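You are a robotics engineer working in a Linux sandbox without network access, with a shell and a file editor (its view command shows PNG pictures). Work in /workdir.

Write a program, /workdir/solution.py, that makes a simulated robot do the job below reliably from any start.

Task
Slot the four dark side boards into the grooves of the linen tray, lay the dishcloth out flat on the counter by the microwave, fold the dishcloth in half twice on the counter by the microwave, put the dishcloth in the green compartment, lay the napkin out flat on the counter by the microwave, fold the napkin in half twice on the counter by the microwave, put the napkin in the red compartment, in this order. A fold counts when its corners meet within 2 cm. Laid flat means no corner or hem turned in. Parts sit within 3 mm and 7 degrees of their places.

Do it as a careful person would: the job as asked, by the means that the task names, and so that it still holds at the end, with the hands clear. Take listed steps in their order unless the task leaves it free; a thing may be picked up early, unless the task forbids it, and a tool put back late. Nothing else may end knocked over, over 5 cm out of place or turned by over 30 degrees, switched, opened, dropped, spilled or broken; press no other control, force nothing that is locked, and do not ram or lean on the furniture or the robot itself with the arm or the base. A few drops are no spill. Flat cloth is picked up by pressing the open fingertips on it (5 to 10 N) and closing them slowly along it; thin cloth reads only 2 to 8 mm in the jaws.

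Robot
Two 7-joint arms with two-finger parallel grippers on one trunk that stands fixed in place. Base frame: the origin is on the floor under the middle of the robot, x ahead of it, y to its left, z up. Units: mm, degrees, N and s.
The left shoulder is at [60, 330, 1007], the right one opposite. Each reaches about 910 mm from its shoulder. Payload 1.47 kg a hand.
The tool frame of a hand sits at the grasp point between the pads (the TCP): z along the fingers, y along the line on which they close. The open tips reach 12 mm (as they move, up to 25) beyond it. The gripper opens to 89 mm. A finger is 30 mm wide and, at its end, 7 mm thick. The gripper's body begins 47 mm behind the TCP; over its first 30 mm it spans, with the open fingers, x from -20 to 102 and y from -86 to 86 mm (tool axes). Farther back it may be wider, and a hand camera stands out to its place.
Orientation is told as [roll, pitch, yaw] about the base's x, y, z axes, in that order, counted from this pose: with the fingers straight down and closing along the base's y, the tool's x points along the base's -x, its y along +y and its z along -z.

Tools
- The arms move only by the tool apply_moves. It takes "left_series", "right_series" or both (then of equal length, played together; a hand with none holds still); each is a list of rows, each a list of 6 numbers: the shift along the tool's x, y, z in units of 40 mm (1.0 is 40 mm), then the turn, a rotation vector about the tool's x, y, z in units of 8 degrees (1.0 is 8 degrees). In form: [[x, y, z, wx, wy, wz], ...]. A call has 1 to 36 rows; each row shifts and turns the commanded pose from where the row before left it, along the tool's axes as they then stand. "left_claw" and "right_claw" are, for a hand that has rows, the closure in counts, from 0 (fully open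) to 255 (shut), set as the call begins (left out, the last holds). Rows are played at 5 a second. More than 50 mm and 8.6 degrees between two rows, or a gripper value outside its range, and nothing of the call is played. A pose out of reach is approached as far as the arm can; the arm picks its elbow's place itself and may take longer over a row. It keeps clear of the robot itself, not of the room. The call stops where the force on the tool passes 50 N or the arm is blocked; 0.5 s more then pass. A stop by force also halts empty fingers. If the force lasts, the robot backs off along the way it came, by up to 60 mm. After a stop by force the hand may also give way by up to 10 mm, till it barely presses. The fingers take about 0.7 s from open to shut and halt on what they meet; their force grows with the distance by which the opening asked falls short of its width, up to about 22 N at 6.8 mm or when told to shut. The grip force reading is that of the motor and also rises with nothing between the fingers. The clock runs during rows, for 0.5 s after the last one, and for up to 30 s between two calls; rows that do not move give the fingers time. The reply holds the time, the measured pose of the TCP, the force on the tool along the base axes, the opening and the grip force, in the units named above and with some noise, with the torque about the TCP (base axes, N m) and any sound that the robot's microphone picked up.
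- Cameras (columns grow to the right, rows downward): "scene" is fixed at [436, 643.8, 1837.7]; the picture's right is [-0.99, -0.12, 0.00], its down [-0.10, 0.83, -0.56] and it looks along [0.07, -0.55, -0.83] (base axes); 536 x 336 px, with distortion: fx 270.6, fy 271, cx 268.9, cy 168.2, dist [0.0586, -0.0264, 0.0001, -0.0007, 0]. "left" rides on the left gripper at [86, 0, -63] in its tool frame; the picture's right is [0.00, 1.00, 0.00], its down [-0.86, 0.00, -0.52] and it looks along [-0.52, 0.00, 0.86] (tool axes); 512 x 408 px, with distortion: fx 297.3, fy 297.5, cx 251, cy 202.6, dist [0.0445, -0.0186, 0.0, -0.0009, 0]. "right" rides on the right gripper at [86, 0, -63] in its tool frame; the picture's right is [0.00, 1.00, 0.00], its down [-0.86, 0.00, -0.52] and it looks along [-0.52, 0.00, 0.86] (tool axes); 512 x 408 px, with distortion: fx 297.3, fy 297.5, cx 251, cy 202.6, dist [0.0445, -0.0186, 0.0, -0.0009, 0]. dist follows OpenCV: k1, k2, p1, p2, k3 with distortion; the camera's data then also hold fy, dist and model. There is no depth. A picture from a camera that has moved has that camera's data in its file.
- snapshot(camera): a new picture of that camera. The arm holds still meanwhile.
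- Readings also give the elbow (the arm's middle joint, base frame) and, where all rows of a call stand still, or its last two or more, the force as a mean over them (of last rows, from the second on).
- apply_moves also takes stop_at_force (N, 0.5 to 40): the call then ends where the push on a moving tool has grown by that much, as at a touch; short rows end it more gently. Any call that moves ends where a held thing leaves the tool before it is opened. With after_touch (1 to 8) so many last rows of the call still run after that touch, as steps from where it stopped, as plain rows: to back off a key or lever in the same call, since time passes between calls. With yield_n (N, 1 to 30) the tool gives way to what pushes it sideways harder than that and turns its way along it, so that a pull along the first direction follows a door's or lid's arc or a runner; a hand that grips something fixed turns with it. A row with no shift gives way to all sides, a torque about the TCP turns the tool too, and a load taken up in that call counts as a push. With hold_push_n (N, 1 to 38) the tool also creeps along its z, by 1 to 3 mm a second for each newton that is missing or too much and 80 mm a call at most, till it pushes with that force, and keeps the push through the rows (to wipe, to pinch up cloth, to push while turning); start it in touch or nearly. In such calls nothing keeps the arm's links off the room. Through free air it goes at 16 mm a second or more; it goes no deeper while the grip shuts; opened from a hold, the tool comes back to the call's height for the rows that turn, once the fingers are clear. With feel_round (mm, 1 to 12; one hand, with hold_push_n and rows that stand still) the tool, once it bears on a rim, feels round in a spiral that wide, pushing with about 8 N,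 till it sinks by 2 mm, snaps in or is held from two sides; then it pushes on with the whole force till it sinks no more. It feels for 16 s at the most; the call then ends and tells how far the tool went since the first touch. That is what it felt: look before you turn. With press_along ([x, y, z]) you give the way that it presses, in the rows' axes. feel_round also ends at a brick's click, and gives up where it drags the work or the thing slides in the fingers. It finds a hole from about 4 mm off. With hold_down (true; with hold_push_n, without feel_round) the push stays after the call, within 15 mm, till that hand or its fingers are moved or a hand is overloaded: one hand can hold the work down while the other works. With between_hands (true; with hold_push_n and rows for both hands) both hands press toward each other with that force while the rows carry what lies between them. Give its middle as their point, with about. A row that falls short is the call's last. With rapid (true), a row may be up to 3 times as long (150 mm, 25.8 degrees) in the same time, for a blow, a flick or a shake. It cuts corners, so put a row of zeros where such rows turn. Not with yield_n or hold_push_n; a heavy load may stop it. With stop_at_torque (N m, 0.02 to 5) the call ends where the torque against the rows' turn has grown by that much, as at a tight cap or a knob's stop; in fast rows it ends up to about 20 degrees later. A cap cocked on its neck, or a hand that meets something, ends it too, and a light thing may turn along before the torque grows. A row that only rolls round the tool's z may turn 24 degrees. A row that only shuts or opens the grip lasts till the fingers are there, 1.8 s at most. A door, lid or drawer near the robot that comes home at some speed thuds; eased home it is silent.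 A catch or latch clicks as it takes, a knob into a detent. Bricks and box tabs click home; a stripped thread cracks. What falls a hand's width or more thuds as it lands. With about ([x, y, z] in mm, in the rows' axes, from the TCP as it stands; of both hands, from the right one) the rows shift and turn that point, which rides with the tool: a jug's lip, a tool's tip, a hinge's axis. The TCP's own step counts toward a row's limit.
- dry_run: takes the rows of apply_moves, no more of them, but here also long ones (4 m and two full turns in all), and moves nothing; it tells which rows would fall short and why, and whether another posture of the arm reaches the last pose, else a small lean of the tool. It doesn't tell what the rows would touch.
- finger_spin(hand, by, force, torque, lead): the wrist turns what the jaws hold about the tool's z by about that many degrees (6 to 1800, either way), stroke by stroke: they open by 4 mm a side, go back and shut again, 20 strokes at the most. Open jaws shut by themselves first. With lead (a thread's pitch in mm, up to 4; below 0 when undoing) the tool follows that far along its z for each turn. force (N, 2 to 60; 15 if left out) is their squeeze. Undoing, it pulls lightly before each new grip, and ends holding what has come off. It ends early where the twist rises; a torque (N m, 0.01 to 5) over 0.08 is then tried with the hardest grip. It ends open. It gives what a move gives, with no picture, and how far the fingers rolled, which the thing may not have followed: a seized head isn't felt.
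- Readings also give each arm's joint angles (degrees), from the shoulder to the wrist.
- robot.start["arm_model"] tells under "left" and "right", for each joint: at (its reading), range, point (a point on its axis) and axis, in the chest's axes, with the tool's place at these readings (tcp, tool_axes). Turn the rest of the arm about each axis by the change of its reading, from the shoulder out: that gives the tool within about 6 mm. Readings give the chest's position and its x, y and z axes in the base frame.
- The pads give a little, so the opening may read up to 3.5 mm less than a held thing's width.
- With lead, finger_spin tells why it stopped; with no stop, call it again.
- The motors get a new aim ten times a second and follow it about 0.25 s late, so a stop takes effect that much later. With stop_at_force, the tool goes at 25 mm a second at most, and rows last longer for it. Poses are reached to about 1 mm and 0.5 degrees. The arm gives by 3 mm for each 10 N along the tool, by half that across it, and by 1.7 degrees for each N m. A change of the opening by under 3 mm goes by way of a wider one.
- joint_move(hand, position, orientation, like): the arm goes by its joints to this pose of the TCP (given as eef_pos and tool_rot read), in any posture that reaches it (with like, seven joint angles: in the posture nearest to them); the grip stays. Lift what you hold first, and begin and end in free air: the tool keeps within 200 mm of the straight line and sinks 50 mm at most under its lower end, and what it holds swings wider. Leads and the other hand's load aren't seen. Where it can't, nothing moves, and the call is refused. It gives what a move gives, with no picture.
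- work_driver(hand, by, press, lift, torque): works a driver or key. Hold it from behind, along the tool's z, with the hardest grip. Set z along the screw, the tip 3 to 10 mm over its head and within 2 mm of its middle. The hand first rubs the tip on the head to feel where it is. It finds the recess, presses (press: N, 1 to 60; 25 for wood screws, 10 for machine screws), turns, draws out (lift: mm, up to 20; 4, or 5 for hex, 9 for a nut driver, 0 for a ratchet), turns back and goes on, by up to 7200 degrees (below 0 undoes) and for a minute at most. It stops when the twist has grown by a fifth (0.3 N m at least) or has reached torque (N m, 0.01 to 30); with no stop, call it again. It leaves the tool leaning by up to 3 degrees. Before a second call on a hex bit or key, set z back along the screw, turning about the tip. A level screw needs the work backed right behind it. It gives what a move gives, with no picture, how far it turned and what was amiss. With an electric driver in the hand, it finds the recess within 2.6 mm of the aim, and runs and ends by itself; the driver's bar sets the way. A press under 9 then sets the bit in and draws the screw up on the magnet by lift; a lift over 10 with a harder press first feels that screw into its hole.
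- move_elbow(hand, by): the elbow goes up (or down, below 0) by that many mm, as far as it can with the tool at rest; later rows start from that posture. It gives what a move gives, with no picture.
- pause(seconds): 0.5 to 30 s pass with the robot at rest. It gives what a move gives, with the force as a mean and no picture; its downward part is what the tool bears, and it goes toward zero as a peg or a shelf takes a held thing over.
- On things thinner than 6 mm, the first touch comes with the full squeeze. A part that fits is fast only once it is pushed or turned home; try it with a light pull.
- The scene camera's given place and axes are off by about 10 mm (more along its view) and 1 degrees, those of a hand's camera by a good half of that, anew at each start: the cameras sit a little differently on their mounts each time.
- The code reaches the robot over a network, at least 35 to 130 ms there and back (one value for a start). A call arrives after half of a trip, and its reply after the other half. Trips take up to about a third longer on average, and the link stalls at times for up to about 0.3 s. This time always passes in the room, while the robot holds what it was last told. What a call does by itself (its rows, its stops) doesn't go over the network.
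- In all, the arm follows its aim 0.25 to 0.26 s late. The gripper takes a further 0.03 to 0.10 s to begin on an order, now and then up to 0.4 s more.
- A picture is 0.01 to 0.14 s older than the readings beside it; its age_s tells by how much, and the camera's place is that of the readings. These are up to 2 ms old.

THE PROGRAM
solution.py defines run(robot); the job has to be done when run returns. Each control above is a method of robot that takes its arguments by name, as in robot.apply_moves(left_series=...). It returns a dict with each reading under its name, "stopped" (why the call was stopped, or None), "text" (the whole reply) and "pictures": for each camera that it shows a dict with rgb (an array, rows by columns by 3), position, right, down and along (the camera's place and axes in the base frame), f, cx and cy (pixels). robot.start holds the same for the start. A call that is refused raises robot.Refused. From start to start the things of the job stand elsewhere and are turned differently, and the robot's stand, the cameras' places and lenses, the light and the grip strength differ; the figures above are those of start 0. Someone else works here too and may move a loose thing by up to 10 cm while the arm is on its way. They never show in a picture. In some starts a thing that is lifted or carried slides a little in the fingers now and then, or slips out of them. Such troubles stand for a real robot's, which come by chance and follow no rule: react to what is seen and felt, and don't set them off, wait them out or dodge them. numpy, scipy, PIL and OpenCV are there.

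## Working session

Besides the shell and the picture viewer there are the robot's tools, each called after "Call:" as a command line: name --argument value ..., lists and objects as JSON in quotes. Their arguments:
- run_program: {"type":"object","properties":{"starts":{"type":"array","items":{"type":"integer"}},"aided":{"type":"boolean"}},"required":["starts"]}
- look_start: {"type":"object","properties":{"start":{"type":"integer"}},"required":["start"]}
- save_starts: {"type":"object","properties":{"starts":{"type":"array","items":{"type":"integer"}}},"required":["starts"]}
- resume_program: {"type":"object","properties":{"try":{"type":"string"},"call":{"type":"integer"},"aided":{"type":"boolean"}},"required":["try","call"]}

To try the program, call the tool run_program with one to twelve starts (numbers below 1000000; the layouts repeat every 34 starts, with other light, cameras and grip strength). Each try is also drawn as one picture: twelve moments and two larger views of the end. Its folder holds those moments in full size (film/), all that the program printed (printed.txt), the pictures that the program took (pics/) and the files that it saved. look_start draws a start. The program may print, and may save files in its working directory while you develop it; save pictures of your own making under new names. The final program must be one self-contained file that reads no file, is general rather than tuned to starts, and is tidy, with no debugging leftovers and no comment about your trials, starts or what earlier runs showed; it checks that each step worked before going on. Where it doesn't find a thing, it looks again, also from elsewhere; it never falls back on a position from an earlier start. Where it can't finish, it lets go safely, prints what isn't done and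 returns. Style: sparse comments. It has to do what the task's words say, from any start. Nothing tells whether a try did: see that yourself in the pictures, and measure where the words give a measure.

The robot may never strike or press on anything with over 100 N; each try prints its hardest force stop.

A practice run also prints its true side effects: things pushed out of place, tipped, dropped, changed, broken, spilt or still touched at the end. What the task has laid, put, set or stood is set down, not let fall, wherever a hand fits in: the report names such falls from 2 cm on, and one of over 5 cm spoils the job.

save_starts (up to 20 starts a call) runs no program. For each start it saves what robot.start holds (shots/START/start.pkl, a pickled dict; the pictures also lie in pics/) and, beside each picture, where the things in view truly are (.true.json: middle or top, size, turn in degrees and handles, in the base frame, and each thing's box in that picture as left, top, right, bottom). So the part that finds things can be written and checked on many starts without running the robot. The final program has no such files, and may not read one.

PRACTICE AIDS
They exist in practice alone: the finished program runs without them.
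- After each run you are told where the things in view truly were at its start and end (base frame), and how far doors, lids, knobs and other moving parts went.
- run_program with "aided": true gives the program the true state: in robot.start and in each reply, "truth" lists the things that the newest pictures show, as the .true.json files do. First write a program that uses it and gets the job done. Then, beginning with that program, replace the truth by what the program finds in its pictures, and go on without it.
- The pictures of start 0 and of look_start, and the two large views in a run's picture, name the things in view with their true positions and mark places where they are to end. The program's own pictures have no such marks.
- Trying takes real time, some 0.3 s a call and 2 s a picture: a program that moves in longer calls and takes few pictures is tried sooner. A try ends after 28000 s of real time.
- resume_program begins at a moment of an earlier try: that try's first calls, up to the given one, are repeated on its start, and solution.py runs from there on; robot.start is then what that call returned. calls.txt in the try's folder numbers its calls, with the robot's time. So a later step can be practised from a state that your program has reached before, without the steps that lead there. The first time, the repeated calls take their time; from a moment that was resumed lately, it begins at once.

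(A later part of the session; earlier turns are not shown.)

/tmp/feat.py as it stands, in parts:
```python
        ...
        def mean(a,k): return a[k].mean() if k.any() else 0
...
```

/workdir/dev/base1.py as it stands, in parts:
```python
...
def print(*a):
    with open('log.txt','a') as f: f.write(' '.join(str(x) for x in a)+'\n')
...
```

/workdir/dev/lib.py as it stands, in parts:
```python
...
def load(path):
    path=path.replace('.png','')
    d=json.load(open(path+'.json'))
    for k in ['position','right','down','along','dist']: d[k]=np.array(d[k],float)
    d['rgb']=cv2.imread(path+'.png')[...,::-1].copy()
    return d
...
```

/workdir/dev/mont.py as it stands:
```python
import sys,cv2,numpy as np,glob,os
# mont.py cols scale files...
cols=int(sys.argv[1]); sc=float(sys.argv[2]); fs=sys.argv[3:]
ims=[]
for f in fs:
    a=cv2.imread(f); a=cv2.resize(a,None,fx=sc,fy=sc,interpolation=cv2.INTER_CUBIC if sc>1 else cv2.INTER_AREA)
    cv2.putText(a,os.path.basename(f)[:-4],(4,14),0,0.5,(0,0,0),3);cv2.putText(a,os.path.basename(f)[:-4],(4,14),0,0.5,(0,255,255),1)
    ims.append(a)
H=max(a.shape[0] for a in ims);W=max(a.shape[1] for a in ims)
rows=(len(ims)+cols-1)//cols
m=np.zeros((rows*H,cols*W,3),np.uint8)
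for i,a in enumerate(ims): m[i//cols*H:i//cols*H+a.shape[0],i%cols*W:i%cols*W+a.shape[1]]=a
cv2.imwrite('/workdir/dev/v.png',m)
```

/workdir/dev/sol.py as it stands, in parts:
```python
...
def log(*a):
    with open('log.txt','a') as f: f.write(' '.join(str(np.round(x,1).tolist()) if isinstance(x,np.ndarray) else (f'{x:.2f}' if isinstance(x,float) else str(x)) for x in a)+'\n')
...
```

```bash
cd /workdir && cat dev/dbg.py dev/t_b4.py dev/t_b3.py
```

```text
import time as _time, pickle as _pickle
_T0=_time.time(); _S={'tiles':[],'calls':0}
def log(*a):
    with open('log.txt','a') as f: f.write(' '.join(str(np.round(x,1).tolist()) if isinstance(x,np.ndarray) else (f'{x:.2f}' if isinstance(x,float) else str(x)) for x in a)+'\n')
def say(a,h,tag=''):
    l=a.reading
    log(tag,h[0],'t',l['clock'],'rt',round(_time.time()-_T0),a.measured(h),'F',l[h+'_force'],'w',l[h+'_grip_width'],l[h+'_gripper_force'],'q',[round(x) for x in l[h+'_joint angles']])
def which(robot):
    p=robot.start['pictures']['scene']['position'][0]
    T={0:436,1:427.6,2:1085.6,4:776.3,6:1123.1,9:685.9,16:1131.3,21:944.0,24:1114.7,26:1128.9,27:476.8,31:317.7}
    return min(T,key=lambda k:abs(T[k]-p))
def run(robot):
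    import traceback
    try: trial(robot)
    except Exception: log(traceback.format_exc()[-600:])
def dbg_look(a,cam):
    r=a.robot.snapshot(camera=cam); v=View(r['pictures'][cam],a.mount[cam]); _S['view']=v; _S['truth']=r.get('truth',[]); _S['t']=r.get('clock',a.reading['clock'])
    return v
def true_cloth(colour):
    for t in _S['truth']:
        if t['name']==('dishcloth' if colour=='green' else 'napkin'): return t
def gaps(t):
    c=np.array(t['own_corners']); d=np.linalg.norm(c[:,None]-c,axis=2)
    if d.max()<90: return 'GAP4 %d'%d.max()
    s=np.sort(d[np.triu_indices(4,1)])
    return 'GAP2 %d %d'%(s[0],s[1]) if s[1]<70 and s[2]>200 else ''
def tile(c,outs,marks=(),grid=None,z=2):
    g=(c.grid if grid is None else grid)[::-1,::-1]; v=_S['view']; im=v.sample(v.rgb,g,c.place.counter+z).copy()
    e0=g[1,0]-g[0,0]; e1=g[0,1]-g[0,0]
    px=lambda p:(int(round((p[:2]-g[0,0])@e1/(e1@e1))),int(round((p[:2]-g[0,0])@e0/(e0@e0))))
    for q in outs:
        for k in q.corners[:5]:
            if k.score>0.03: cv2.line(im,px(k.xy),px(k.xy+20*k.inward),(0,255,255),2); cv2.putText(im,'%d'%(100*k.score),px(k.xy-14*k.inward),0,0.6,(0,0,255),2)
    t=true_cloth(c.colour)
    for k in (t['own_corners'] if t else []): cv2.circle(im,px(np.array(k)),4,(255,255,0),-1)
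    for m in marks: cv2.drawMarker(im,px(np.array(m)),(255,0,255),0,14,2)
    _S['tiles'].append(im); _S['px']=px; flush()
def flush(): cv2.imwrite('tile%02d.jpg'%len(_S['tiles']),_S['tiles'][-1][...,::-1])
def note(c,o):
    _S['colour']=c.colour; _S['c']=c
    t=true_cloth(c.colour); tile(c,[o]); keep(c,'see',o.points)
    log('see#%d'%len(_S['tiles']),'t',_S['t'],round(o.area),*((np.array(t['own_corners']).astype(int).tolist(),t['lies_open'],int(t['top_z']),gaps(t)) if t else ()))
def did(name,worth,details):
    log('  do',name,float(worth),[getattr(d,'xy',np.array(d)).round().tolist() for d in details])
    im=_S['tiles'][-1]
    cv2.putText(im,name+' '+' '.join(str(int(d)) for d in details if np.isscalar(d)),(5,25),0,0.9,(255,0,255),2)
    for d in details:
        if hasattr(d,'xy'): cv2.circle(im,_S['px'](d.xy),14,(255,0,255),2)
    flush()
def mid(c,h,p,gap):
    t=true_cloth(c.colour)
    log('  mid',h[0],p.round(),np.round(gap),[[int(x) for x in k] for k in t['own_corners'] if np.linalg.norm(k[:2]-p)<60] if t else '')
def final(c):
    w=c.place; a=w.arms; T=w.tray
    tile(c,[],grid=level_grid(T.mark(c.colour),T.yaw,np.arange(-150,150,.5),np.arange(-125,125,.5)),z=20); t=true_cloth(c.colour); keep(c,'final')
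    if t: log('final#%d'%len(_S['tiles']),'t',_S['t'],(np.array(t['centre'][:2])-T.mark(c.colour)).round(),np.array(t['own_corners']).astype(int).tolist(),t['lies_open'],int(t['top_z']),gaps(t))
def peek(c,tag):
    if not _S.get('peek'): return
    c.arms.look('left'); t=true_cloth(c.colour); log(' ',tag,t and np.array(t['own_corners']).astype(int).tolist(),[(c.arms.width(h),c.arms.force(h).round().tolist()) for h in HANDS])
def keep(c,kind,extra=None):
    v=_S['view']; _S['kept']=_S.get('kept',0)+1
    _pickle.dump(dict(kind=kind,tile=len(_S['tiles']),colour=c.colour,folds=c.folds,picture=v.picture,mount=c.arms.mount['left'],tray=vars(c.table),truth=true_cloth(c.colour),extra=extra,aim=c.arms.aim),open('k%03d.pkl'%_S['kept'],'wb'))
def judge(c,o):
    t=true_cloth(c.colour); k=np.array(t['own_corners']); d=np.linalg.norm(k[:,None]-k,axis=2); s=np.sort(d[np.triu_indices(4,1)])
    if c.folds or len(c.areas)>=_S.get('most',8): return True
    return t['lies_open']>=0.95 and s[0]>268 and max(o.depth(p) for p in k)<5 and k[:,2].max()<925
def lifted(c,behind):
    t=true_cloth(c.colour); keep(c,'lift',behind); log('  lifted',behind,t and np.array(t['own_corners']).astype(int).tolist(),[c.arms.width(h) for h in HANDS])
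def watch(f,tag):
    a=f.arms
    if tag not in('shut','laid','lifted') and not _S.get('watch'): return
    v=a.look('left'); _S['w']=_S.get('w',0)+1; im=v.rgb[...,::-1].copy(); cv2.putText(im,tag,(5,45),0,0.8,(255,0,255),2); cv2.imwrite('w%02d.jpg'%_S['w'],im)
    t=true_cloth(_S['colour']); log('  w',tag,t and np.array(t['own_corners']).astype(int).tolist(),[a.width(h) for h in HANDS],[a.force(h).round().astype(int).tolist() for h in HANDS],[round(float(np.linalg.norm(a.measured(h)-a.aim[h]))) for h in HANDS]); keep(_S['c'],tag)
def trial(robot):
    w,s=quick(robot); w.find_table(); dump(Linen(w,'green')); c=Linen(w,'red'); _S['redo']=1; see=c.see
    def see2():
        if w.arms.reading['clock']>330: raise Failure('time')
        return see()
    c.see=see2; c.work(); final(c)
def trial(robot):
    w,s=quick(robot); c=Linen(w,'green')
    try:
        if not limited(c,150,110): dump(c)
    except Failure as f:
        log('FAIL',f); dump(Linen(w,'green'))
    limited(Linen(w,'red'),340,100)
```

```bash
cd /workdir && for s in 82 98 76 77 74; do echo == $s; grep -n "SHORT\|STOP\|untwist" runs/056_start$s/log.txt | cut -c1-230 | head -8; done; cat parts/e_counter.py; sed -n 1,200p parts/f_survey.py
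```

```text
== 82
44:untwisted [76, -30, -58, 92, -26, 104, 15] r t 175.90 rt 297 [460.4, -392.0, 1176.5, -180.2, -0.2, 0.4] F [0.2, -0.1, 0.9] w 88.70 0.10 q [11, -11, -17, 93, -3, 97, -6]
71:untwisted [-106, 26, 121, 91, -23, 103, 12] r t 314.70 rt 759 [464.3, -390.4, 1178.5, -180.1, 0.0, 0.0] F [0.7, 0.2, -0.1] w 88.70 0.10 q [10, -10, -16, 92, -3, 97, -6]
87:untwisted [-69, 37, 133, 82, -50, 106, 45] l t 405.40 rt 1176 [481.7, 220.9, 1288.0, 179.8, 22.2, 0.0] F [-0.2, -0.6, 0.1] w 89.10 0.10 q [25, -15, -5, 85, -9, 88, 18]
88:untwisted [-48, -12, 32, 92, 6, 98, -15] r t 407.00 rt 1178 [459.9, -394.0, 1181.4, -180.1, 0.0, 0.0] F [-0.5, 0.0, -0.1] w 88.80 0.00 q [-9, -10, 0, 92, 0, 98, -9]
106:untwisted [27, -12, -30, 92, -6, 98, -4] r t 510.70 rt 1489 [463.4, -393.5, 1176.6, -179.9, -0.1, -0.0] F [-0.1, -1.3, -0.1] w 89.00 0.00 q [-9, -10, 0, 93, 0, 97, -9]
151:untwisted [85, -24, -44, 84, -31, 95, 34] l t 659.50 rt 1937 [483.3, 223.8, 1285.4, 179.7, 22.0, -0.0] F [-1.0, -0.5, -0.7] w 88.70 0.00 q [17, -15, 1, 86, -6, 88, 16]
152:untwisted [-78, 53, 127, 88, -48, 121, 34] r t 663.30 rt 1941 [463.1, -390.6, 1177.4, -180.1, -0.4, -0.3] F [-0.4, -0.1, -0.2] w 89.00 0.10 q [29, -12, -32, 92, -6, 98, -3]
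155:untwisted [29, -13, -31, 93, -7, 97, -2] r t 666.10 rt 1945 [460.2, -390.0, 1177.1, -180.1, 0.3, 0.1] F [1.0, 0.1, 0.5] w 89.00 0.20 q [-9, -11, 0, 94, 0, 97, -8]
== 98
36:untwisted [51, -16, -48, 92, -12, 99, 2] r t 149.70 rt 225 [461.6, -391.9, 1181.1, -179.6, 0.1, 0.2] F [0.7, 0.3, 0.1] w 88.40 0.10 q [-4, -10, -5, 92, -1, 98, -8]
55:untwisted [-116, 26, 141, 87, -25, 92, 20] l t 262.80 rt 592 [485.9, 317.4, 1287.2, 180.2, 21.9, 0.7] F [-0.1, 0.4, -0.6] w 88.90 0.10 q [2, -17, 0, 88, -1, 87, 2]
59:STOP 275.70 stopped in row 3 (left hand): the held thing left the tool; the commanded pose is now the measured one
70:SHORT [460.0, -390.0, 1177.0, -180.0, 0.0, 0.0] r t 344.80 rt 826 [443.1, -384.2, 1170.5, -180.0, 0.1, 0.4] F [0.4, 0.7, 0.0] w 45.50 0.10 q [62, -27, -50, 97, -20, 100, 12]
71:untwisted [66, -20, -58, 90, -17, 101, 6] r t 349.10 rt 831 [469.6, -393.8, 1182.0, -180.4, -0.0, -0.3] F [0.5, -0.6, -0.3] w 88.20 0.00 q [-3, -8, -5, 90, -1, 98, -8]
115:untwisted [-95, 36, 121, 89, -32, 109, 20] r t 543.80 rt 1553 [460.0, -390.5, 1183.8, -179.7, -0.3, -0.1] F [0.6, -0.3, 0.7] w 88.70 0.00 q [22, -11, -26, 91, -5, 99, -4]
121:untwisted [-75, -32, 44, 86, 32, 96, -22] l t 583.80 rt 1703 [485.2, 321.6, 1287.4, 180.4, 21.8, 0.2] F [-0.2, 0.2, -0.4] w 88.90 0.00 q [-18, -18, 14, 88, 5, 88, -3]
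135:untwisted [-115, 26, 140, 87, -26, 92, 20] l t 673.20 rt 2005 [486.6, 321.9, 1287.0, 180.3, 22.0, -0.1] F [0.2, -0.3, 0.0] w 88.70 0.00 q [13, -17, -8, 88, -4, 87, 4]
== 76
44:untwisted [67, -25, -55, 93, -20, 101, 10] r t 183.20 rt 273 [460.3, -389.4, 1178.4, -179.8, 0.3, 0.0] F [-0.1, -0.3, -0.3] w 88.70 0.00 q [10, -11, -16, 93, -3, 97, -6]
71:STOP 318.00 stopped in row 3 (left hand): the held thing left the tool; the commanded pose is now the measured one
81:untwisted [-33, -21, 30, 87, 12, 89, 0] l t 371.30 rt 799 [477.4, 260.0, 1288.9, 179.9, 21.9, 0.1] F [1.0, 0.2, 0.0] w 88.60 0.10 q [4, -17, 6, 87, -2, 88, 10]
82:untwisted [29, -13, -32, 93, -7, 98, -2] r t 372.90 rt 802 [456.9, -390.3, 1177.8, -180.3, -0.3, 0.0] F [0.0, -0.2, 0.3] w 88.80 0.00 q [-9, -11, 1, 94, 0, 98, -8]
102:untwisted [85, -38, -58, 91, -33, 108, 22] r t 444.00 rt 1097 [461.2, -385.6, 1176.5, -179.7, -0.2, -0.2] F [0.0, 0.6, 0.7] w 89.00 0.10 q [22, -12, -25, 93, -5, 98, -4]
157:untwisted [-48, -12, 33, 92, 6, 99, -14] r t 712.80 rt 1981 [459.9, -392.2, 1185.4, -180.6, 0.1, -0.6] F [0.6, -0.6, 0.2] w 88.50 0.00 q [-8, -10, 0, 92, -1, 98, -8]
175:untwisted [-62, -14, 44, 91, 10, 99, -17] r t 826.10 rt 2361 [465.1, -388.6, 1183.3, -179.6, 0.2, -0.2] F [0.0, 0.0, -0.6] w 88.70 0.10 q [-8, -9, 0, 91, 0, 98, -8]
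== 77
37:untwisted [80, -35, -57, 92, -30, 106, 19] r t 143.80 rt 248 [454.2, -387.8, 1178.5, -180.1, -0.1, 0.2] F [0.3, 0.0, 0.4] w 89.10 0.10 q [10, -12, -16, 94, -3, 98, -5]
53:untwisted [29, -12, -32, 92, -6, 97, -3] r t 238.30 rt 594 [465.8, -391.2, 1177.9, -179.9, 0.2, 0.0] F [-0.2, -1.1, 0.6] w 88.80 0.00 q [-8, -10, 0, 92, 0, 97, -9]
74:untwisted [49, -8, -34, 78, -10, 88, 13] l t 361.60 rt 1074 [534.6, 268.3, 1285.2, 180.2, 21.9, 0.2] F [0.1, 0.1, 0.2] w 89.10 0.00 q [5, -7, 4, 78, -3, 87, 8]
92:untwisted [-68, 33, 120, 73, -47, 102, 33] l t 468.10 rt 1488 [538.7, 270.1, 1286.8, 180.0, 21.5, -0.0] F [0.5, -0.4, -0.5] w 89.00 0.10 q [20, -6, -10, 76, -4, 88, 9]
93:untwisted [-59, -13, 42, 91, 9, 98, -17] r t 469.90 rt 1490 [465.0, -391.7, 1180.9, -179.9, 0.0, 0.0] F [-0.5, 0.6, 0.5] w 88.80 0.00 q [-9, -9, 0, 92, 0, 98, -9]
104:STOP 514.50 stopped in row 3 (left hand): the held thing left the tool; the commanded pose is now the measured one
137:untwisted [134, 12, -149, 93, 6, 97, -14] r t 668.30 rt 2014 [463.7, -387.6, 1177.4, -179.9, 0.5, -0.1] F [-0.2, -0.1, 0.5] w 88.70 0.10 q [-9, -10, 1, 93, 0, 97, -8]
== 74
40:untwisted [89, -44, -56, 92, -38, 112, 27] r t 166.30 rt 275 [456.4, -390.1, 1173.0, -179.8, 0.1, 0.1] F [-0.3, 0.3, -0.3] w 88.80 0.10 q [28, -14, -30, 95, -7, 97, -2]
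43:untwisted [28, -13, -30, 94, -6, 97, -2] r t 169.10 rt 278 [460.0, -389.9, 1176.1, -180.3, 0.2, 0.1] F [0.2, -0.4, -0.2] w 88.80 0.10 q [-9, -11, 0, 94, 0, 97, -8]
57:untwisted [53, -8, -37, 76, -10, 88, 13] l t 256.10 rt 638 [536.3, 267.4, 1291.2, 180.3, 22.1, 0.2] F [-0.1, -0.1, -0.5] w 88.80 0.00 q [6, -6, 3, 76, -3, 88, 9]
87:untwisted [41, -16, -40, 95, -10, 98, 1] r t 437.90 rt 1295 [457.0, -390.6, 1173.4, -180.4, 0.1, -0.0] F [-0.1, 0.7, -0.4] w 88.70 0.10 q [-10, -11, 1, 95, 0, 96, -8]
116:untwisted [-84, 49, 125, 89, -43, 116, 30] r t 564.20 rt 1759 [459.7, -389.7, 1176.3, -180.3, -0.4, -0.2] F [0.6, 0.8, 0.2] w 88.70 0.00 q [28, -12, -30, 93, -6, 98, -2]
120:untwisted [81, -12, -59, 74, -18, 91, 17] l t 581.80 rt 1808 [537.6, 265.4, 1295.7, 179.8, 22.2, -0.3] F [1.9, 0.0, 0.6] w 88.80 0.00 q [6, -5, 3, 75, -3, 88, 8]
121:untwisted [28, -12, -30, 93, -6, 97, -3] r t 583.30 rt 1809 [460.4, -389.6, 1177.8, -179.8, 0.2, 0.3] F [-0.3, -0.1, -0.1] w 88.70 0.10 q [-9, -10, 0, 93, 0, 97, -9]
154:untwisted [-55, -14, 38, 92, 8, 98, -17] r t 771.90 rt 2411 [460.4, -392.2, 1181.8, -179.7, 0.1, -0.4] F [-0.5, 0.0, -0.1] w 89.00 0.00 q [-9, -10, 1, 92, 0, 98, -9]


def counter_edge(view, z, origin, yaw, depths, stations):
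    """A point and the inward bearing of the straight edge where the light counter begins, going toward yaw."""
    light = np.log(view.rgb.astype(np.float32).mean(2) + 10)
    cloth = np.maximum(cloth_dye(view, "green"), cloth_dye(view, "red")) > 0
    light[cv2.dilate(cv2.erode(cloth.astype(np.uint8), disc(1)), disc(6)) > 0] = np.nan
    edges = []
    for turn in yaw + np.arange(-15.0, 15.1):
        strip = view.sample(light, level_grid(origin, turn, depths, stations), z, np.nan)
        step = np.nan_to_num(np.tanh(2 * (strip[4:] - strip[:-4]))).mean(1)
        edges.append((step.max(), origin + depths[step.argmax() + 2] * heading(turn), turn))
    strength, point, turn = max(edges, key=lambda edge: edge[0])
    log("  edge", float(strength), point, turn)  #D
    return (point, turn) if strength > 0.2 else None


class Workplace:
    """The arms, and what has been measured of the tray and the counter."""

    def __init__(self, robot):
        self.arms = Arms(robot)
        self.tray = None
        self.counter = None
        self.table = None
        self.left_edge = None

    def rest_pose(self, hand):
        shoulder = self.arms.shoulder[hand]
        return pose(shoulder[:2] + [400, 60 * SIDE[hand]], shoulder[2] + 170, 180 * SIDE[hand])

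    def survey(self):
        """Find the tray, and calibrate each hand's camera on its marks."""
        arms = self.arms
        for camera in ("scene", "left", "right"):
            marks = locate_marks(View(arms.robot.start["pictures"][camera]))
            if marks is not None:
                self.tray = Tray.from_marks(marks)
        arms.move({hand: self.rest_pose(hand) for hand in HANDS})
        if self.tray is None:
            self.tray = Tray.from_marks(self.search_tray("right"))
        self.calibrate("left")
        floor = self.tray.z
        arms.move({"left": self.rest_pose("left")})
        self.calibrate("right")
        self.counter = (floor + self.tray.z) / 2 - TRAY_FLOOR

    def search_tray(self, hand):
        arms = self.arms
        for x, y in itertools.product((450, 520), (180, 300, 60)):
            place = arms.shoulder[hand] + [x, -y * SIDE[hand], 260]
            arms.move({hand: arms.reaching(hand, pose(place, place[2], 180 * SIDE[hand], (20, 0)))})
            marks = locate_marks(arms.look(hand))
            if marks is not None:
                return marks
        raise Failure("the linen tray was not found")

    def calibrate(self, hand):
        arms = self.arms
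        stations = [(400, 180, 30, 0.0, -0.2), (330, 100, 15, 0.0, 0.05), (330, 150, 10, 0.3, -0.2),
                    (200, 180, 25, 0.0, -0.05), (320, 200, 0, -0.3, -0.25), (330, 255, 15, 0.0, 0.05)]
        for _ in range(3):
            sightings = []
            for distance, yaw, lean, right, down in stations:
                middle = np.r_[self.tray.xy, self.tray.z]
                lean = lean * arms.outward(hand, middle)
                arms.move({hand: arms.viewpoint(hand, middle, distance, yaw * SIDE[hand], lean, right, down)}, rest=1)
                sightings += self.tray.sightings(arms.look(hand))
            if len(sightings) >= 8:
                tray, mount, misfit = fit_tray(sightings, self.tray, np.zeros(6), True)
                log("calib", hand, len(sightings), tray.xy, tray.z, tray.yaw, mount, misfit)  #D
                if misfit < 0.5:
                    self.tray, arms.mount[hand] = tray, mount
                    return
            self.tray = Tray.from_marks(self.search_tray(hand))
        raise Failure("the %s camera could not be calibrated" % hand)

    def relocate_tray(self, hand, bare_marks=2):
        arms, tray = self.arms, self.tray
        for shift in (0, 0, 40, -40):
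            target = np.r_[tray.place(0, shift), tray.z]
            above = arms.viewpoint(hand, target, 260, 180 * SIDE[hand] + tray.yaw, 20 * heading(tray.yaw))
            arms.move({hand: above}, step=45, turn=14, rest=1)
            sightings = tray.sightings(arms.look(hand))
            if len(sightings) >= bare_marks:
                self.tray = fit_tray(sightings, tray, arms.mount[hand], False)[0]
                log("tray", self.tray.xy, self.tray.yaw)  #D
                return
            tray = Tray.from_marks(self.search_tray(hand))
            tray.z = self.tray.z
        raise Failure("the linen tray was lost")

    def overlook(self, xy):
        """A picture of the counter around xy, with the right hand out of the way."""
        above = self.arms.viewpoint("left", np.r_[xy, self.counter], 470, 180, (22, 0))
        self.arms.move({"left": above, "right": self.rest_pose("right")}, grip=OPEN, rest=1)
        for hand in HANDS:
            self.arms.untwist(hand)
        return self.arms.look("left")

    def find_table(self):
        """The frame of the free counter: on its front edge, midway between the tray and its left edge."""
        tray = self.tray
        for x, y in ((80, 420), (0, 500), (-40, 350)):
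            view = self.overlook(tray.place(x, y))
            front = counter_edge(view, self.counter, tray.place(0, y), tray.yaw,
                                 np.arange(-300.0, -20), np.arange(-150.0, 150, 2))
            side = front and counter_edge(view, self.counter, front[0], front[1] - 90,
                                          np.arange(y - 800.0, y - 500), np.arange(60.0, 260, 2))
            if side:
                left = heading(front[1] + 90)
                self.left_edge = ((side[0] - tray.xy) @ left - TRAY_HALF[1]) / 2 + 9
                self.table = Frame(*(side[0] - self.left_edge * left), self.counter, front[1])
                return self.table
        raise Failure("the counter's edges were not found")

    def inland(self, xy):
        """How far a place is from the counter's nearest edge."""
        x, y = self.table.local(xy)
        return min(x, self.left_edge - y)

    def tray_offset(self, view):
        """How far the marks in this picture lie from where they are expected; None if unseen."""
        gaps = []
        for _, colour, outline in self.tray.sightings(view):
            rim = view.on_level(outline, self.tray.z) - self.tray.mark(colour)
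            gaps.append(np.linalg.lstsq(np.c_[2 * rim, np.ones(len(rim))], (rim ** 2).sum(1), rcond=None)[0][:2])
        return np.mean(gaps, axis=0) if gaps else None
```

```bash
cd /workdir && sed -n 38,70p runs/056_start82/log.txt | cut -c1-200; grep -n "MISHAP" runs/056_start82/log.txt; grep -c SHORT runs/056_start*/log.txt; grep -h SHORT runs/056_start*/log.txt | cut -c1-220; ls runs/056_start82/w*.jpg | tr '\n' ' '
```

```text
corner [-0.3  0.1 -1.7 -0.1 -0.1  0.1] r t 160.70 rt 276 [455.4, -390.7, 986.7, -180.0, 22.4, 0.1] F [-0.1, 0.3, 0.0] w 6.00 27.40 q [57, -57, -55, 145, -56, 61, 32]
slid [-1.4  0.3 -3.5  0.  -0.1  0. ] r t 161.90 rt 278 [451.3, -390.5, 984.9, -179.9, 22.4, 0.0] F [0.2, 0.6, 0.4] w 6.00 26.90 q [56, -58, -55, 145, -56, 61, 32]
down [ 0.9  0.4  0.1  0.  -0.1  0.1] r t 164.70 rt 283 [455.6, -390.4, 973.5, -179.9, 19.9, 0.1] F [0.5, -0.6, 1.3] w 6.00 26.90 q [58, -55, -57, 144, -55, 61, 31]
pressed 0.3 r t 169.50 rt 289 [452.3, -391.4, 996.9, -179.9, 20.3, -0.2] F [-1.0, -0.2, 0.7] w 0.00 22.80 q [57, -56, -53, 142, -52, 64, 30]
tray [454.3, -196.1] 0.12
BOARDS r t 172.10 rt 294 [405.6, -197.7, 1096.7, -179.9, 19.8, 0.0] F [-0.8, -0.4, 1.1] w 0.00 23.40 q [68, -43, -29, 132, -34, 74, 49]
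untwisted [76, -30, -58, 92, -26, 104, 15] r t 175.90 rt 297 [460.4, -392.0, 1176.5, -180.2, -0.2, 0.4] F [0.2, -0.1, 0.9] w 88.70 0.10 q [11, -11, -17, 93, -3, 97, -6]
  edge 0.84 [309.4, 223.6] 0.12
  edge 0.83 [309.0, 449.6] -89.88
see#1 t 177.20 19044 [[541, 193, 929], [648, 129, 911], [643, 96, 920], [466, 121, 911]] 0.26 985 
  do drag 0.33 [[546.0, 187.0], -1.0, 1.0]
shut l t 187.50 rt 333 [569.1, 168.4, 938.5, 211.9, 2.0, -2.3] F [-0.7, 1.8, 10.5] w 3.90 10.20 q [21, 12, -4, 108, 3, 58, 47]
see#2 t 194.80 20992 [[324, 333, 913], [483, 310, 911], [444, 297, 917], [327, 156, 911]] 0.30 953 
  do drag 0.16 [[479.0, 309.0], 1.0, 1.0]
shut l t 205.30 rt 386 [459.4, 289.0, 937.3, 152.2, -0.2, -2.4] F [-0.4, 2.1, 8.2] w 2.90 27.90 q [20, -11, -14, 134, 0, 57, -22]
see#3 t 212.10 24594 [[455, 360, 911], [618, 360, 911], [570, 309, 948], [446, 183, 911]] 0.34 958 
  do drag 0.35 [[450.0, 184.0], -1.0, -1.0]
shut l t 222.60 rt 442 [463.3, 208.3, 936.2, 172.5, 0.9, 2.3] F [0.2, -3.0, 7.9] w 3.00 8.10 q [25, -7, -7, 130, -4, 57, 13]
see#4 t 229.10 44076 [[367, 352, 911], [597, 321, 912], [461, 234, 942], [356, 85, 927]] 0.58 949 
  do spread 0.32 [[552.0, 173.0], [360.0, 81.0]]
shut l t 240.90 rt 511 [527.7, 184.4, 936.5, 86.8, -3.2, 0.1] F [1.6, 1.2, 6.7] w 3.10 8.60 q [33, 8, -16, 112, 4, 63, -79]
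shut r t 240.90 rt 511 [385.0, 98.3, 936.4, -259.6, 2.7, 0.6] F [-1.4, -0.2, 8.7] w 3.80 7.70 q [28, 14, 28, 106, -10, 59, 140]
  taut 310.00 [2.7, 3.2] [[0.0, 1.0, 0.0], [0.0, 0.0, 0.0]]
see#5 t 263.20 59945 [[367, 174, 911], [524, 360, 911], [548, 290, 913], [619, 75, 925]] 0.77 938 
  do drag 0.34 [[622.0, 78.0], -1.0, -1.0]
shut l t 274.00 rt 626 [600.9, 93.9, 936.1, 252.6, -1.7, 0.5] F [1.4, -0.1, 8.2] w 7.30 16.00 q [28, 26, -6, 87, 3, 69, 94]
see#6 t 281.50 59637 [[281, 261, 903], [547, 354, 912], [490, 209, 913], [360, 54, 924]] 0.77 935 
  folded? [279.0, 255.0] 0.84
  folded? [279.0, 255.0] 0.84
  do spread 0.18 [[595.0, 205.0], [347.0, 74.0]]
shut l t 293.50 rt 683 [568.7, 197.1, 936.4, 122.8, -2.7, -2.0] F [1.8, 0.5, 7.9] w 3.50 5.40 q [28, 14, -16, 104, 7, 64, -48]
shut r t 293.50 rt 683 [376.8, 72.1, 936.3, -294.3, 1.2, -0.2] F [-2.1, 0.4, 8.0] w 3.50 9.20 q [-61, -30, 102, 110, 31, 66, 144]
  taut 310.00 [3.4, 4.2] [[-0.0, -1.0, -0.0], [0.0, 2.0, 0.0]]
16:MISHAP the board has slid in the fingers
34:MISHAP the board has slid in the fingers
129:MISHAP a layer was missed
139:MISHAP a layer was missed
190:MISHAP the left hand fell short
206:MISHAP the left hand fell short
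runs/056_start101/log.txt:0
runs/056_start69/log.txt:0
runs/056_start71/log.txt:0
runs/056_start72/log.txt:0
runs/056_start73/log.txt:0
runs/056_start74/log.txt:0
runs/056_start76/log.txt:0
runs/056_start77/log.txt:0
runs/056_start82/log.txt:4
runs/056_start84/log.txt:0
runs/056_start89/log.txt:1
runs/056_start98/log.txt:1
SHORT [562.0, 163.0, 949.0, 179.0, 0.0, 0.0] l t 827.00 rt 2438 [563.8, 297.3, 1056.6, 179.0, -0.0, -0.2] F [0.0, -0.6, -0.4] w 1.90 19.40 q [-59, 12, 70, 96, -11, 80, 11]
SHORT [310.0, 169.0, 949.0, -181.0, 0.0, 0.0] r t 827.00 rt 2438 [309.4, 310.4, 1058.3, -181.1, 3.8, 9.9] F [0.5, 0.2, 0.1] w 2.10 6.40 q [61, 40, 16, 49, -11, 82, 74]
SHORT [615.0, 87.0, 959.0, 102.0, 0.0, 0.0] l t 900.80 rt 2669 [614.1, 88.4, 1044.1, 102.4, 0.0, 0.0] F [0.3, -0.7, -0.2] w 43.80 0.00 q [-14, 43, 67, 66, -39, 94, -34]
SHORT [458.0, 133.0, 959.0, -290.0, 0.0, 0.0] r t 900.80 rt 2669 [455.2, 111.1, 1049.7, -284.9, -0.1, -0.6] F [-0.5, -0.8, -0.3] w 44.70 0.00 q [25, 28, 34, 70, -16, 87, 162]
SHORT [489.0, 295.0, 960.0, 215.0, 0.0, 0.0] l t 634.20 rt 1739 [499.9, 286.7, 962.7, 213.7, 1.4, -0.3] F [-0.7, 0.1, -0.5] w 43.60 0.00 q [8, -6, -2, 124, 0, 60, 39]
SHORT [460.0, -390.0, 1177.0, -180.0, 0.0, 0.0] r t 344.80 rt 826 [443.1, -384.2, 1170.5, -180.0, 0.1, 0.4] F [0.4, 0.7, 0.0] w 45.50 0.10 q [62, -27, -50, 97, -20, 100, 12]
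runs/056_start82/w01.jpg runs/056_start82/w02.jpg runs/056_start82/w03.jpg runs/056_start82/w04.jpg runs/056_start82/w05.jpg runs/056_start82/w06.jpg runs/056_start82/w07.jpg runs/056_start82/w08.jpg runs/056_start82/w09.jpg runs/056_start82/w10.jpg runs/056_start82/w11.jpg runs/056_start82/w12.jpg 
```

```bash
cd /workdir && sed -n '100,142p;183,192p' runs/056_start82/log.txt | grep -v "untwisted\|folded?" | cut -c1-220; tail -n +2 runs/056_start82/calls.txt | awk '{print}' | grep -n " 82[0-9]\.\| 90[0-1]\.\| 89[5-9]\." | cut -c1-260 | head
```

```text
shut l t 474.70 rt 1397 [496.0, 339.8, 936.0, 268.0, 0.6, 0.2] F [0.3, 0.7, 7.0] w 2.80 8.50 q [-15, -5, 14, 128, 1, 56, 86]
shut r t 474.70 rt 1397 [487.4, 102.2, 936.1, -92.1, 0.3, -0.0] F [-0.3, 0.2, 7.5] w 2.30 19.00 q [25, 31, 27, 84, -15, 69, -34]
see#13 t 496.40 37348 [[287, 282, 903], [295, 288, 908], [574, 287, 912], [573, 280, 912]] 0.50 934 GAP2 7 11
crease l t 503.30 rt 1476 [552.2, 148.5, 936.9, 180.0, 0.1, 0.0] F [-1.3, 1.3, 4.8] w 0.00 22.40 q [-37, 25, 65, 106, -25, 65, 38]
crease r t 503.30 rt 1476 [326.4, 145.5, 936.5, -179.9, -0.1, 16.1] F [0.4, 0.0, 1.6] w 0.00 22.40 q [44, 7, 15, 118, 10, 42, 52]
see#14 t 510.70 37156 [[288, 281, 905], [294, 281, 909], [571, 280, 913], [574, 277, 911]] 0.51 922 GAP2 4 7
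  hem left 62.04 11.00 20.00 15.02
  hem right 62.04 100.04 17.00 17.00
  w shut [[295, 278, 932], [293, 276, 938], [565, 283, 913], [568, 280, 911]] [3.3, 12.2] [[1, 0, 4], [0, 0, 0]] [2, 2]
  w lifted [[314, 278, 981], [313, 275, 987], [563, 283, 913], [566, 280, 911]] [3.3, 12.2] [[0, 0, 0], [0, 1, 1]] [1, 3]
NOTE 0
  mid l [345.0, 302.0] [3.0, 7.0] [[351, 302, 911], [346, 297, 917]]
  mid r [340.0, 160.0] [-2.0, -136.0] []
  w laid [[356, 302, 945], [353, 299, 951], [351, 302, 911], [345, 297, 917]] [3.3, 12.2] [[0, 0, 0], [0, 0, 0]] [0, 3]
see#16 t 548.90 18862 [[343, 303, 920], [344, 303, 922], [351, 302, 911], [345, 298, 915]] 0.26 928 GAP4 13
tray [454.2, -196.1] 0.13
  hem left 83.00 11.00 -33.00 -99.00
  hem right 83.00 100.00 -26.88 -99.00
see#17 t 557.70 18733 [[292, 298, 917], [292, 297, 918], [299, 297, 911], [294, 292, 912]] 0.27 928 GAP4 9
  hem left 79.00 11.00 20.00 11.00
  hem right 79.00 101.00 21.93 12.00
  w shut [[301, 297, 921], [299, 295, 926], [303, 294, 910], [304, 291, 918]] [4.8, 10.9] [[0, 0, 5], [2, 0, 6]] [3, 4]
  w lifted [[317, 296, 969], [315, 294, 973], [302, 300, 911], [318, 290, 964]] [3.4, 10.9] [[0, 0, 0], [0, 1, 1]] [1, 2]
NOTE 1786
  w laid [[300, 296, 930], [298, 294, 934], [303, 299, 911], [302, 290, 925]] [3.4, 10.3] [[0, 0, 1], [1, 1, 0]] [1, 2]
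MISHAP a layer was missed
see#18 t 587.50 18808 [[293, 297, 917], [291, 296, 918], [303, 299, 911], [296, 294, 915]] 0.26 927 GAP4 14
tray [454.4, -196.1] 0.15
  hem left 79.00 11.00 20.00 8.02
  hem right 79.00 103.00 19.84 12.00
  w shut [[297, 296, 923], [295, 295, 928], [297, 295, 906], [299, 292, 918]] [3.2, 12.8] [[0, -1, 8], [1, 1, 5]] [5, 4]
  w lifted [[314, 295, 970], [313, 294, 975], [292, 296, 908], [316, 292, 965]] [2.9, 12.8] [[0, -1, 0], [2, 0, 0]] [3, 1]
NOTE 1557
  w laid [[297, 296, 930], [295, 295, 934], [296, 300, 903], [300, 293, 925]] [2.9, 12.8] [[-1, 0, 2], [0, 1, 0]] [5, 1]
MISHAP a layer was missed
see#19 t 617.40 18647 [[286, 295, 915], [284, 294, 916], [296, 299, 903], [288, 295, 911]] 0.26 926 GAP4 18
tray [454.1, -196.0] 0.14
  flat? 286 [279.0, 286.0] dent 3 [7, 2, 6, 6]
  ends [[495.1, 349.6], [485.1, 65.1]]
shut l t 815.90 rt 2392 [493.7, 331.1, 935.7, 268.4, 0.1, 0.2] F [-1.3, 1.1, 8.9] w 1.90 19.40 q [-9, -5, 8, 128, 1, 57, 88]
shut r t 815.90 rt 2392 [483.6, 85.7, 935.9, -92.0, 0.3, -0.2] F [1.0, -1.0, 6.7] w 2.40 6.10 q [23, 28, 27, 88, -14, 67, -35]
SHORT [562.0, 163.0, 949.0, 179.0, 0.0, 0.0] l t 827.00 rt 2438 [563.8, 297.3, 1056.6, 179.0, -0.0, -0.2] F [0.0, -0.6, -0.4] w 1.90 19.40 q [-59, 12, 70, 96, -11, 80, 11]
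SHORT [310.0, 169.0, 949.0, -181.0, 0.0, 0.0] r t 827.00 rt 2438 [309.4, 310.4, 1058.3, -181.1, 3.8, 9.9] F [0.5, 0.2, 0.1] w 2.10 6.40 q [61, 40, 16, 49, -11, 82, 74]
STOP 827.00 the left hand fell short
MISHAP the left hand fell short
539:540 822.8 s apply_moves
540:541 827.0 s apply_moves
580:581 896.9 s apply_moves
581:582 897.0 s snapshot
582:583 900.8 s apply_moves
```

```bash
cd /workdir && r=runs/056_start82; python3 dev/mont.py 4 0.75 $r/tile13.jpg $r/tile14.jpg $r/tile15.jpg $r/tile17.jpg $r/w01.jpg $r/w02.jpg $r/w05.jpg $r/w06.jpg
```

```text
(no output)
```

View /workdir/dev/v.png

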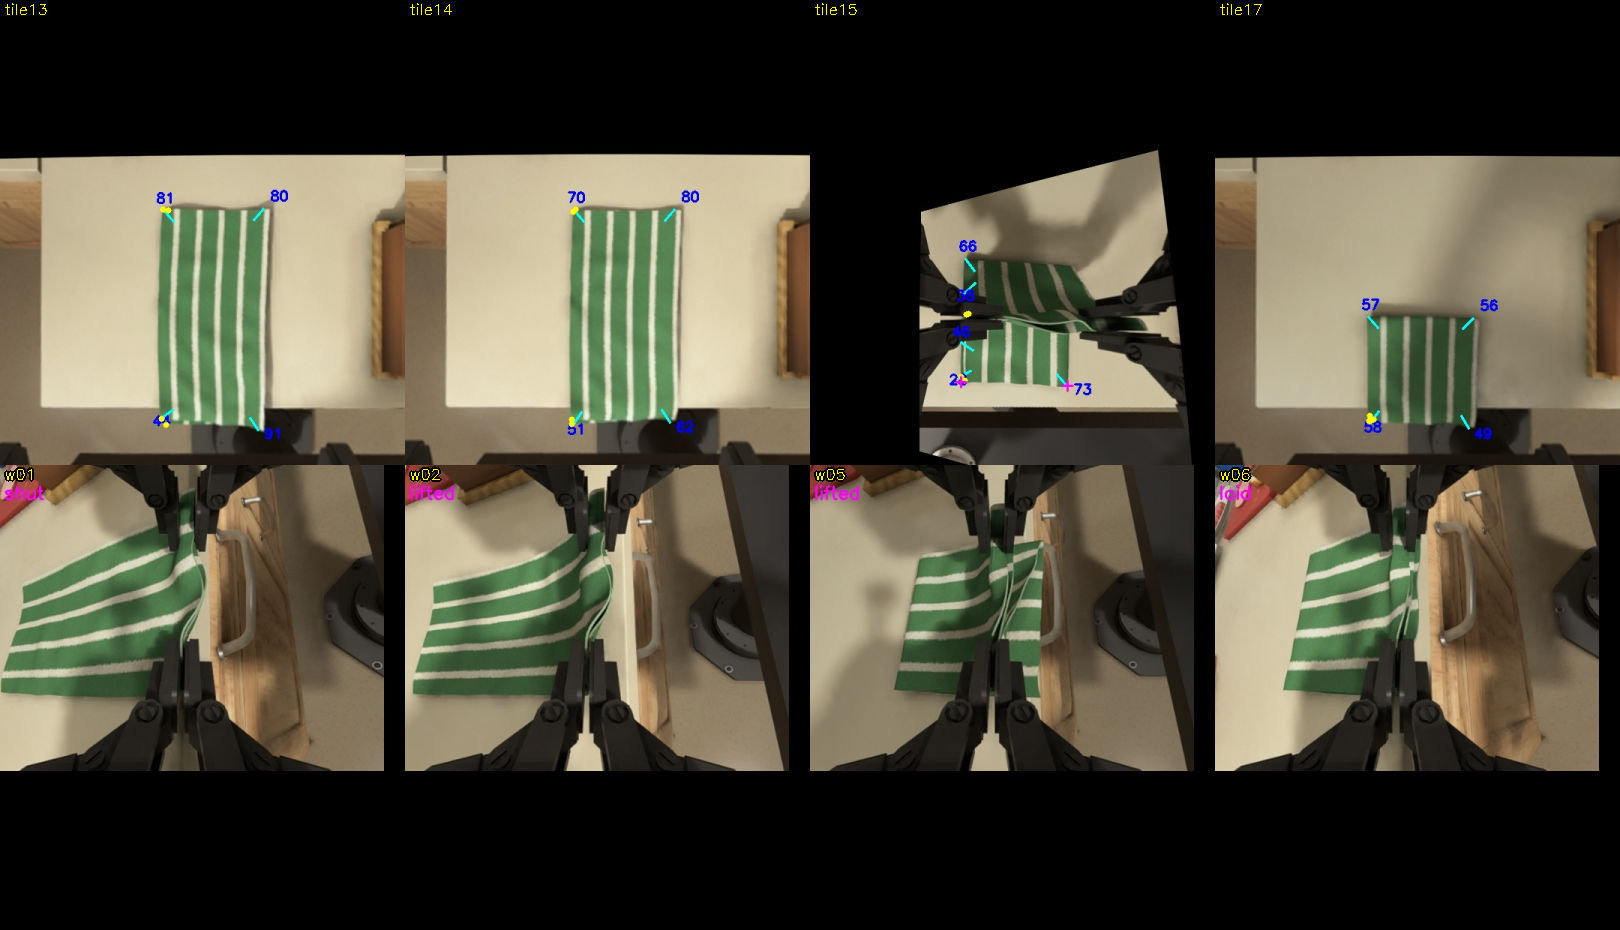

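```bash
cd /workdir && cat > dev/pu.py <<'P'
import sys,glob,re,ast,pickle,numpy as np
# pu.py runs: packet pushes
for r in sys.argv[1].split(','):
  for d in sorted(glob.glob(f'/workdir/runs/{r}_start*')):
    K={}
    for f in sorted(glob.glob(d+'/k*.pkl')):
        k=pickle.load(open(f,'rb'))
        if k['kind']=='see' and k['folds']==2: K[k['tile']]=k
    prev=None; midx=None
    for l in open(d+'/log.txt'):
        if l.startswith('  mid l'): midx=float(l.split('[')[1].split(',')[0]); prev=None
        if l.startswith('  mid r'): midr=float(l.split('[')[1].split(',')[0])
        if l.startswith('see#'): n=int(l.split()[0][4:])
        if l.startswith('  hem left'): hl=[float(x) for x in l.split()[2:]]
        if l.startswith('  w shut'): midx=None
        if l.startswith('  hem right') and n in K and midx and K[n]['truth']:
            hr=[float(x) for x in l.split()[2:]]; k=K[n]; x0=k['tray']['xy'][0]; P=k['extra']; C=np.array(k['truth']['own_corners'])
            ym=(P[:,1].max()+P[:,1].min())/2; back=P[abs(P[:,1]-ym)<50]; back=back[back[:,0]>P[:,0].mean(),0].mean()-x0
            ov=lambda h:max(h[2],min(h[3],h[2]+11))
            if prev is None: I=np.argsort(C[:,2]); print('\n',d[-11:],'mid %d/%d'%(midx-x0,midr-x0),'true',(C[I,0]-x0).round().astype(int),'z',(C[I,2]-910).astype(int),'vis %d/%d'%(1-hl[2],1-hr[2]),'len %d'%(back-midx+x0),end=' ')
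            else: print('| cmd %d'%prev[2],'back %d'%(prev[1]-back),'true',(prev[0]-C)[I,0].astype(int),'z',(C[I,2]-910).astype(int),end='')
            prev=(C,back,23-min(ov(hl)+3,ov(hr)))
P
python3 dev/pu.py 053,054,056
```

```text
 053_start15 mid 36/28 true [23 24 29 27] z [ 2  3  6 15] vis 26/30 len 136 | cmd 52 back 52 true [41 42 47 50] z [-15 -13  -5   0]
 /053_start2 mid 38/34 true [30 28 26 31] z [1 1 1 4] vis 29/35 len 138 | cmd 57 back 51 true [46 45 44 47] z [-4 -7 -8  2]| cmd 4 back 8 true [ 1 -6 -5  6] z [-17 -22 -26 -10]
 053_start22 mid 35/23 true [33 36 38 32] z [ 5 10 11 12] vis 31/25 len 136 | cmd 50 back 49 true [47 51 52 51] z [-9  2  4  3]
 053_start26 mid 30/28 true [47 30 34 29] z [ 8  8 12 14] vis 29/27 len 142 | cmd 49 back 48 true [49 43 48 49] z [  2 -10   4   4]
 053_start34 mid 38/29 true [34 41 38 35] z [ 9  9 10 21] vis 35/28 len 136 | cmd 54 back 50 true [51 54 50 55] z [-2 -5 -4  8]
 053_start35 mid 45/39 true [44 46 43 44] z [1 1 2 4] vis 44/34 len 139 | cmd 63 back 55 true [61 63 63 64] z [-5 -4  1  3]| cmd 6 back 3 true [3 3 4 4] z [-9 -8 -3 -1]
 053_start37 mid 36/40 true [31 33 27 36] z [1 1 5 9] vis 29/37 len 138 | cmd 59 back 64 true [47 47 56 58] z [-18 -15 -10  -1]
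 053_start39 mid 35/38 true [39 33 37 33] z [ 1  1  6 16] vis 33/37 len 137 | cmd 59 back 59 true [53 52 54 54] z [-3 -5  5 15]
 053_start48 mid 42/43 true [30 44 42 31] z [1 2 2 5] vis 33/36 len 138 | cmd 58 back 57 true [45 52 52 52] z [-12   0   0   0]
 053_start56 mid 36/35 true [25 30 24 29] z [1 2 2 4] vis 27/35 len 139 | cmd 57 back 56 true [43 47 44 48] z [-14  -5 -13  -3]
 053_start67 mid 39/45 true [28 36 39 30] z [1 1 2 6] vis 31/28 len 135 | cmd 50 back 44 true [42 43 43 43] z [-2  0  1  6]| cmd 7 back 8 true [5 7 8 8] z [-9 -5 -2  0]
 /053_start7 mid 35/43 true [41 36 38 32] z [ 1  1  2 16] vis 30/32 len 142 | cmd 54 back 51 true [47 46 46 47] z [ 0  1  2 16]
 054_start26 mid 42/32 true [36 34 36 34] z [3 3 4 8] vis 35/36 len 137 | cmd 58 back 55 true [53 53 54 56] z [-8 -9 -6  1]
 054_start34 mid 29/28 true [25 29 26 30] z [ 1 12 13 18] vis 27/27 len 137 | cmd 49 back 49 true [43 51 49 49] z [-11   1   2   6]
 054_start34 mid 35/37 true [31 29 46 32] z [1 2 3 5] vis 32/37 len 143 | cmd 59 back 58 true [49 48 54 52] z [-13 -14   0  -5]
 054_start35 mid 38/30 true [41 37 40 38] z [ 9 13 13 16] vis 37/29 len 126 | cmd 56 back 54 true [56 56 55 55] z [ 5  9 11 13]
 054_start35 mid 34/32 true [35 34 32 33] z [1 1 1 4] vis 33/31 len 142 | cmd 53 back 52 true [49 50 48 53] z [ -9 -10 -11  -3]
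 054_start48 mid 18/25 true [17 18 23 27] z [ 1 10 15 16] vis 23/26 len 141 | cmd 48 back 49 true [36 44 46 46] z [-13   1   7  10]
 054_start56 mid 37/31 true [32 34 33 39] z [2 4 4 9] vis 35/29 len 133 | cmd 54 back 48 true [56 57 56 57] z [-1  1  1  7]
 /054_start7 mid 26/27 true [27 29 30 31] z [ 1  3 13 14] vis 29/28 len 138 
 56_start101 mid 25/28 true [27 28 19 24] z [ 6  8  9 10] vis 21/27 len 130 | cmd 49 back 53 true [46 46 46 46] z [-2  4 -3  6]
 56_start101 mid 32/39 true [32 32 33 35] z [2 2 4 5] vis 32/37 len 147 | cmd 59 back 56 true [49 48 51 52] z [-11 -10  -4  -1]
 056_start69 mid 33/36 true [34 32 33 33] z [ 7 10 12 13] vis 34/34 len 134 | cmd 56 back 53 true [49 49 49 48] z [ 7 10 11 12]
 056_start69 mid 33/40 true [29 30 29 30] z [2 2 3 6] vis 32/40 len 148 | cmd 62 back 58 true [51 51 52 54] z [-10  -8  -7  -2]
 056_start71 mid 27/22 true [19 17 23 19] z [ 1  3 11 11] vis 19/21 len 131 | cmd 43 back 49 true [28 27 48 48] z [-26 -23  -3  -5]
 056_start71 mid 30/31 true [30 30 31 34] z [ 4  4  5 11] vis 31/33 len 145 | cmd 55 back 54 true [50 50 49 53] z [-8 -8 -6  2]
 056_start72 mid 36/29 true [32 31 32 33] z [2 3 4 6] vis 34/33 len 133 | cmd 55 back 55 true [47 47 54 53] z [-13 -11  -1   1]
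 056_start72 mid 27/33 true [22 32 28 25] z [ 5  7 10 13] vis 25/34 len 148 | cmd 56 back 53 true [43 48 48 49] z [-12  -6  -3   0]
 056_start73 mid 32/28 true [33 34 31 32] z [ 1  5 14 15] vis 29/27 len 134 | cmd 49 back 45 true [46 45 46 46] z [ 1  5 13 15]
 056_start73 mid 43/32 true [38 39 42 40] z [1 1 2 7] vis 39/32 len 137 | cmd 58 back 56 true [53 54 55 58] z [-11 -10  -8  -3]
 056_start74 mid 29/22 true [30 31 32 30] z [ 4  9 14 14] vis 30/22 len 134 | cmd 49 back 52 true [50 55 57 57] z [-12  -2   2   2]
 056_start82 mid 35/30 true [42 36 34 35] z [ 1  5 10 12] vis 34/27 len 134 | cmd 53 back 50 true [52 51 51 52] z [1 2 7 8]
 056_start84 mid 35/39 true [38 30 40 37] z [ 9 10 14 18] vis 31/37 len 134 | cmd 59 back 59 true [55 55 55 56] z [ 5  4 11 14]
 056_start84 mid 44/42 true [43 38 39 43] z [1 1 2 8] vis 40/43 len 141 | cmd 65 back 63 true [57 57 57 61] z [ -8 -11 -10   1]
 056_start89 mid 36/34 true [37 32 31 36] z [ 8  8  9 10] vis 34/36 len 132 | cmd 58 back 66 true [61 51 55 61] z [ -5 -22 -18  -3]
```

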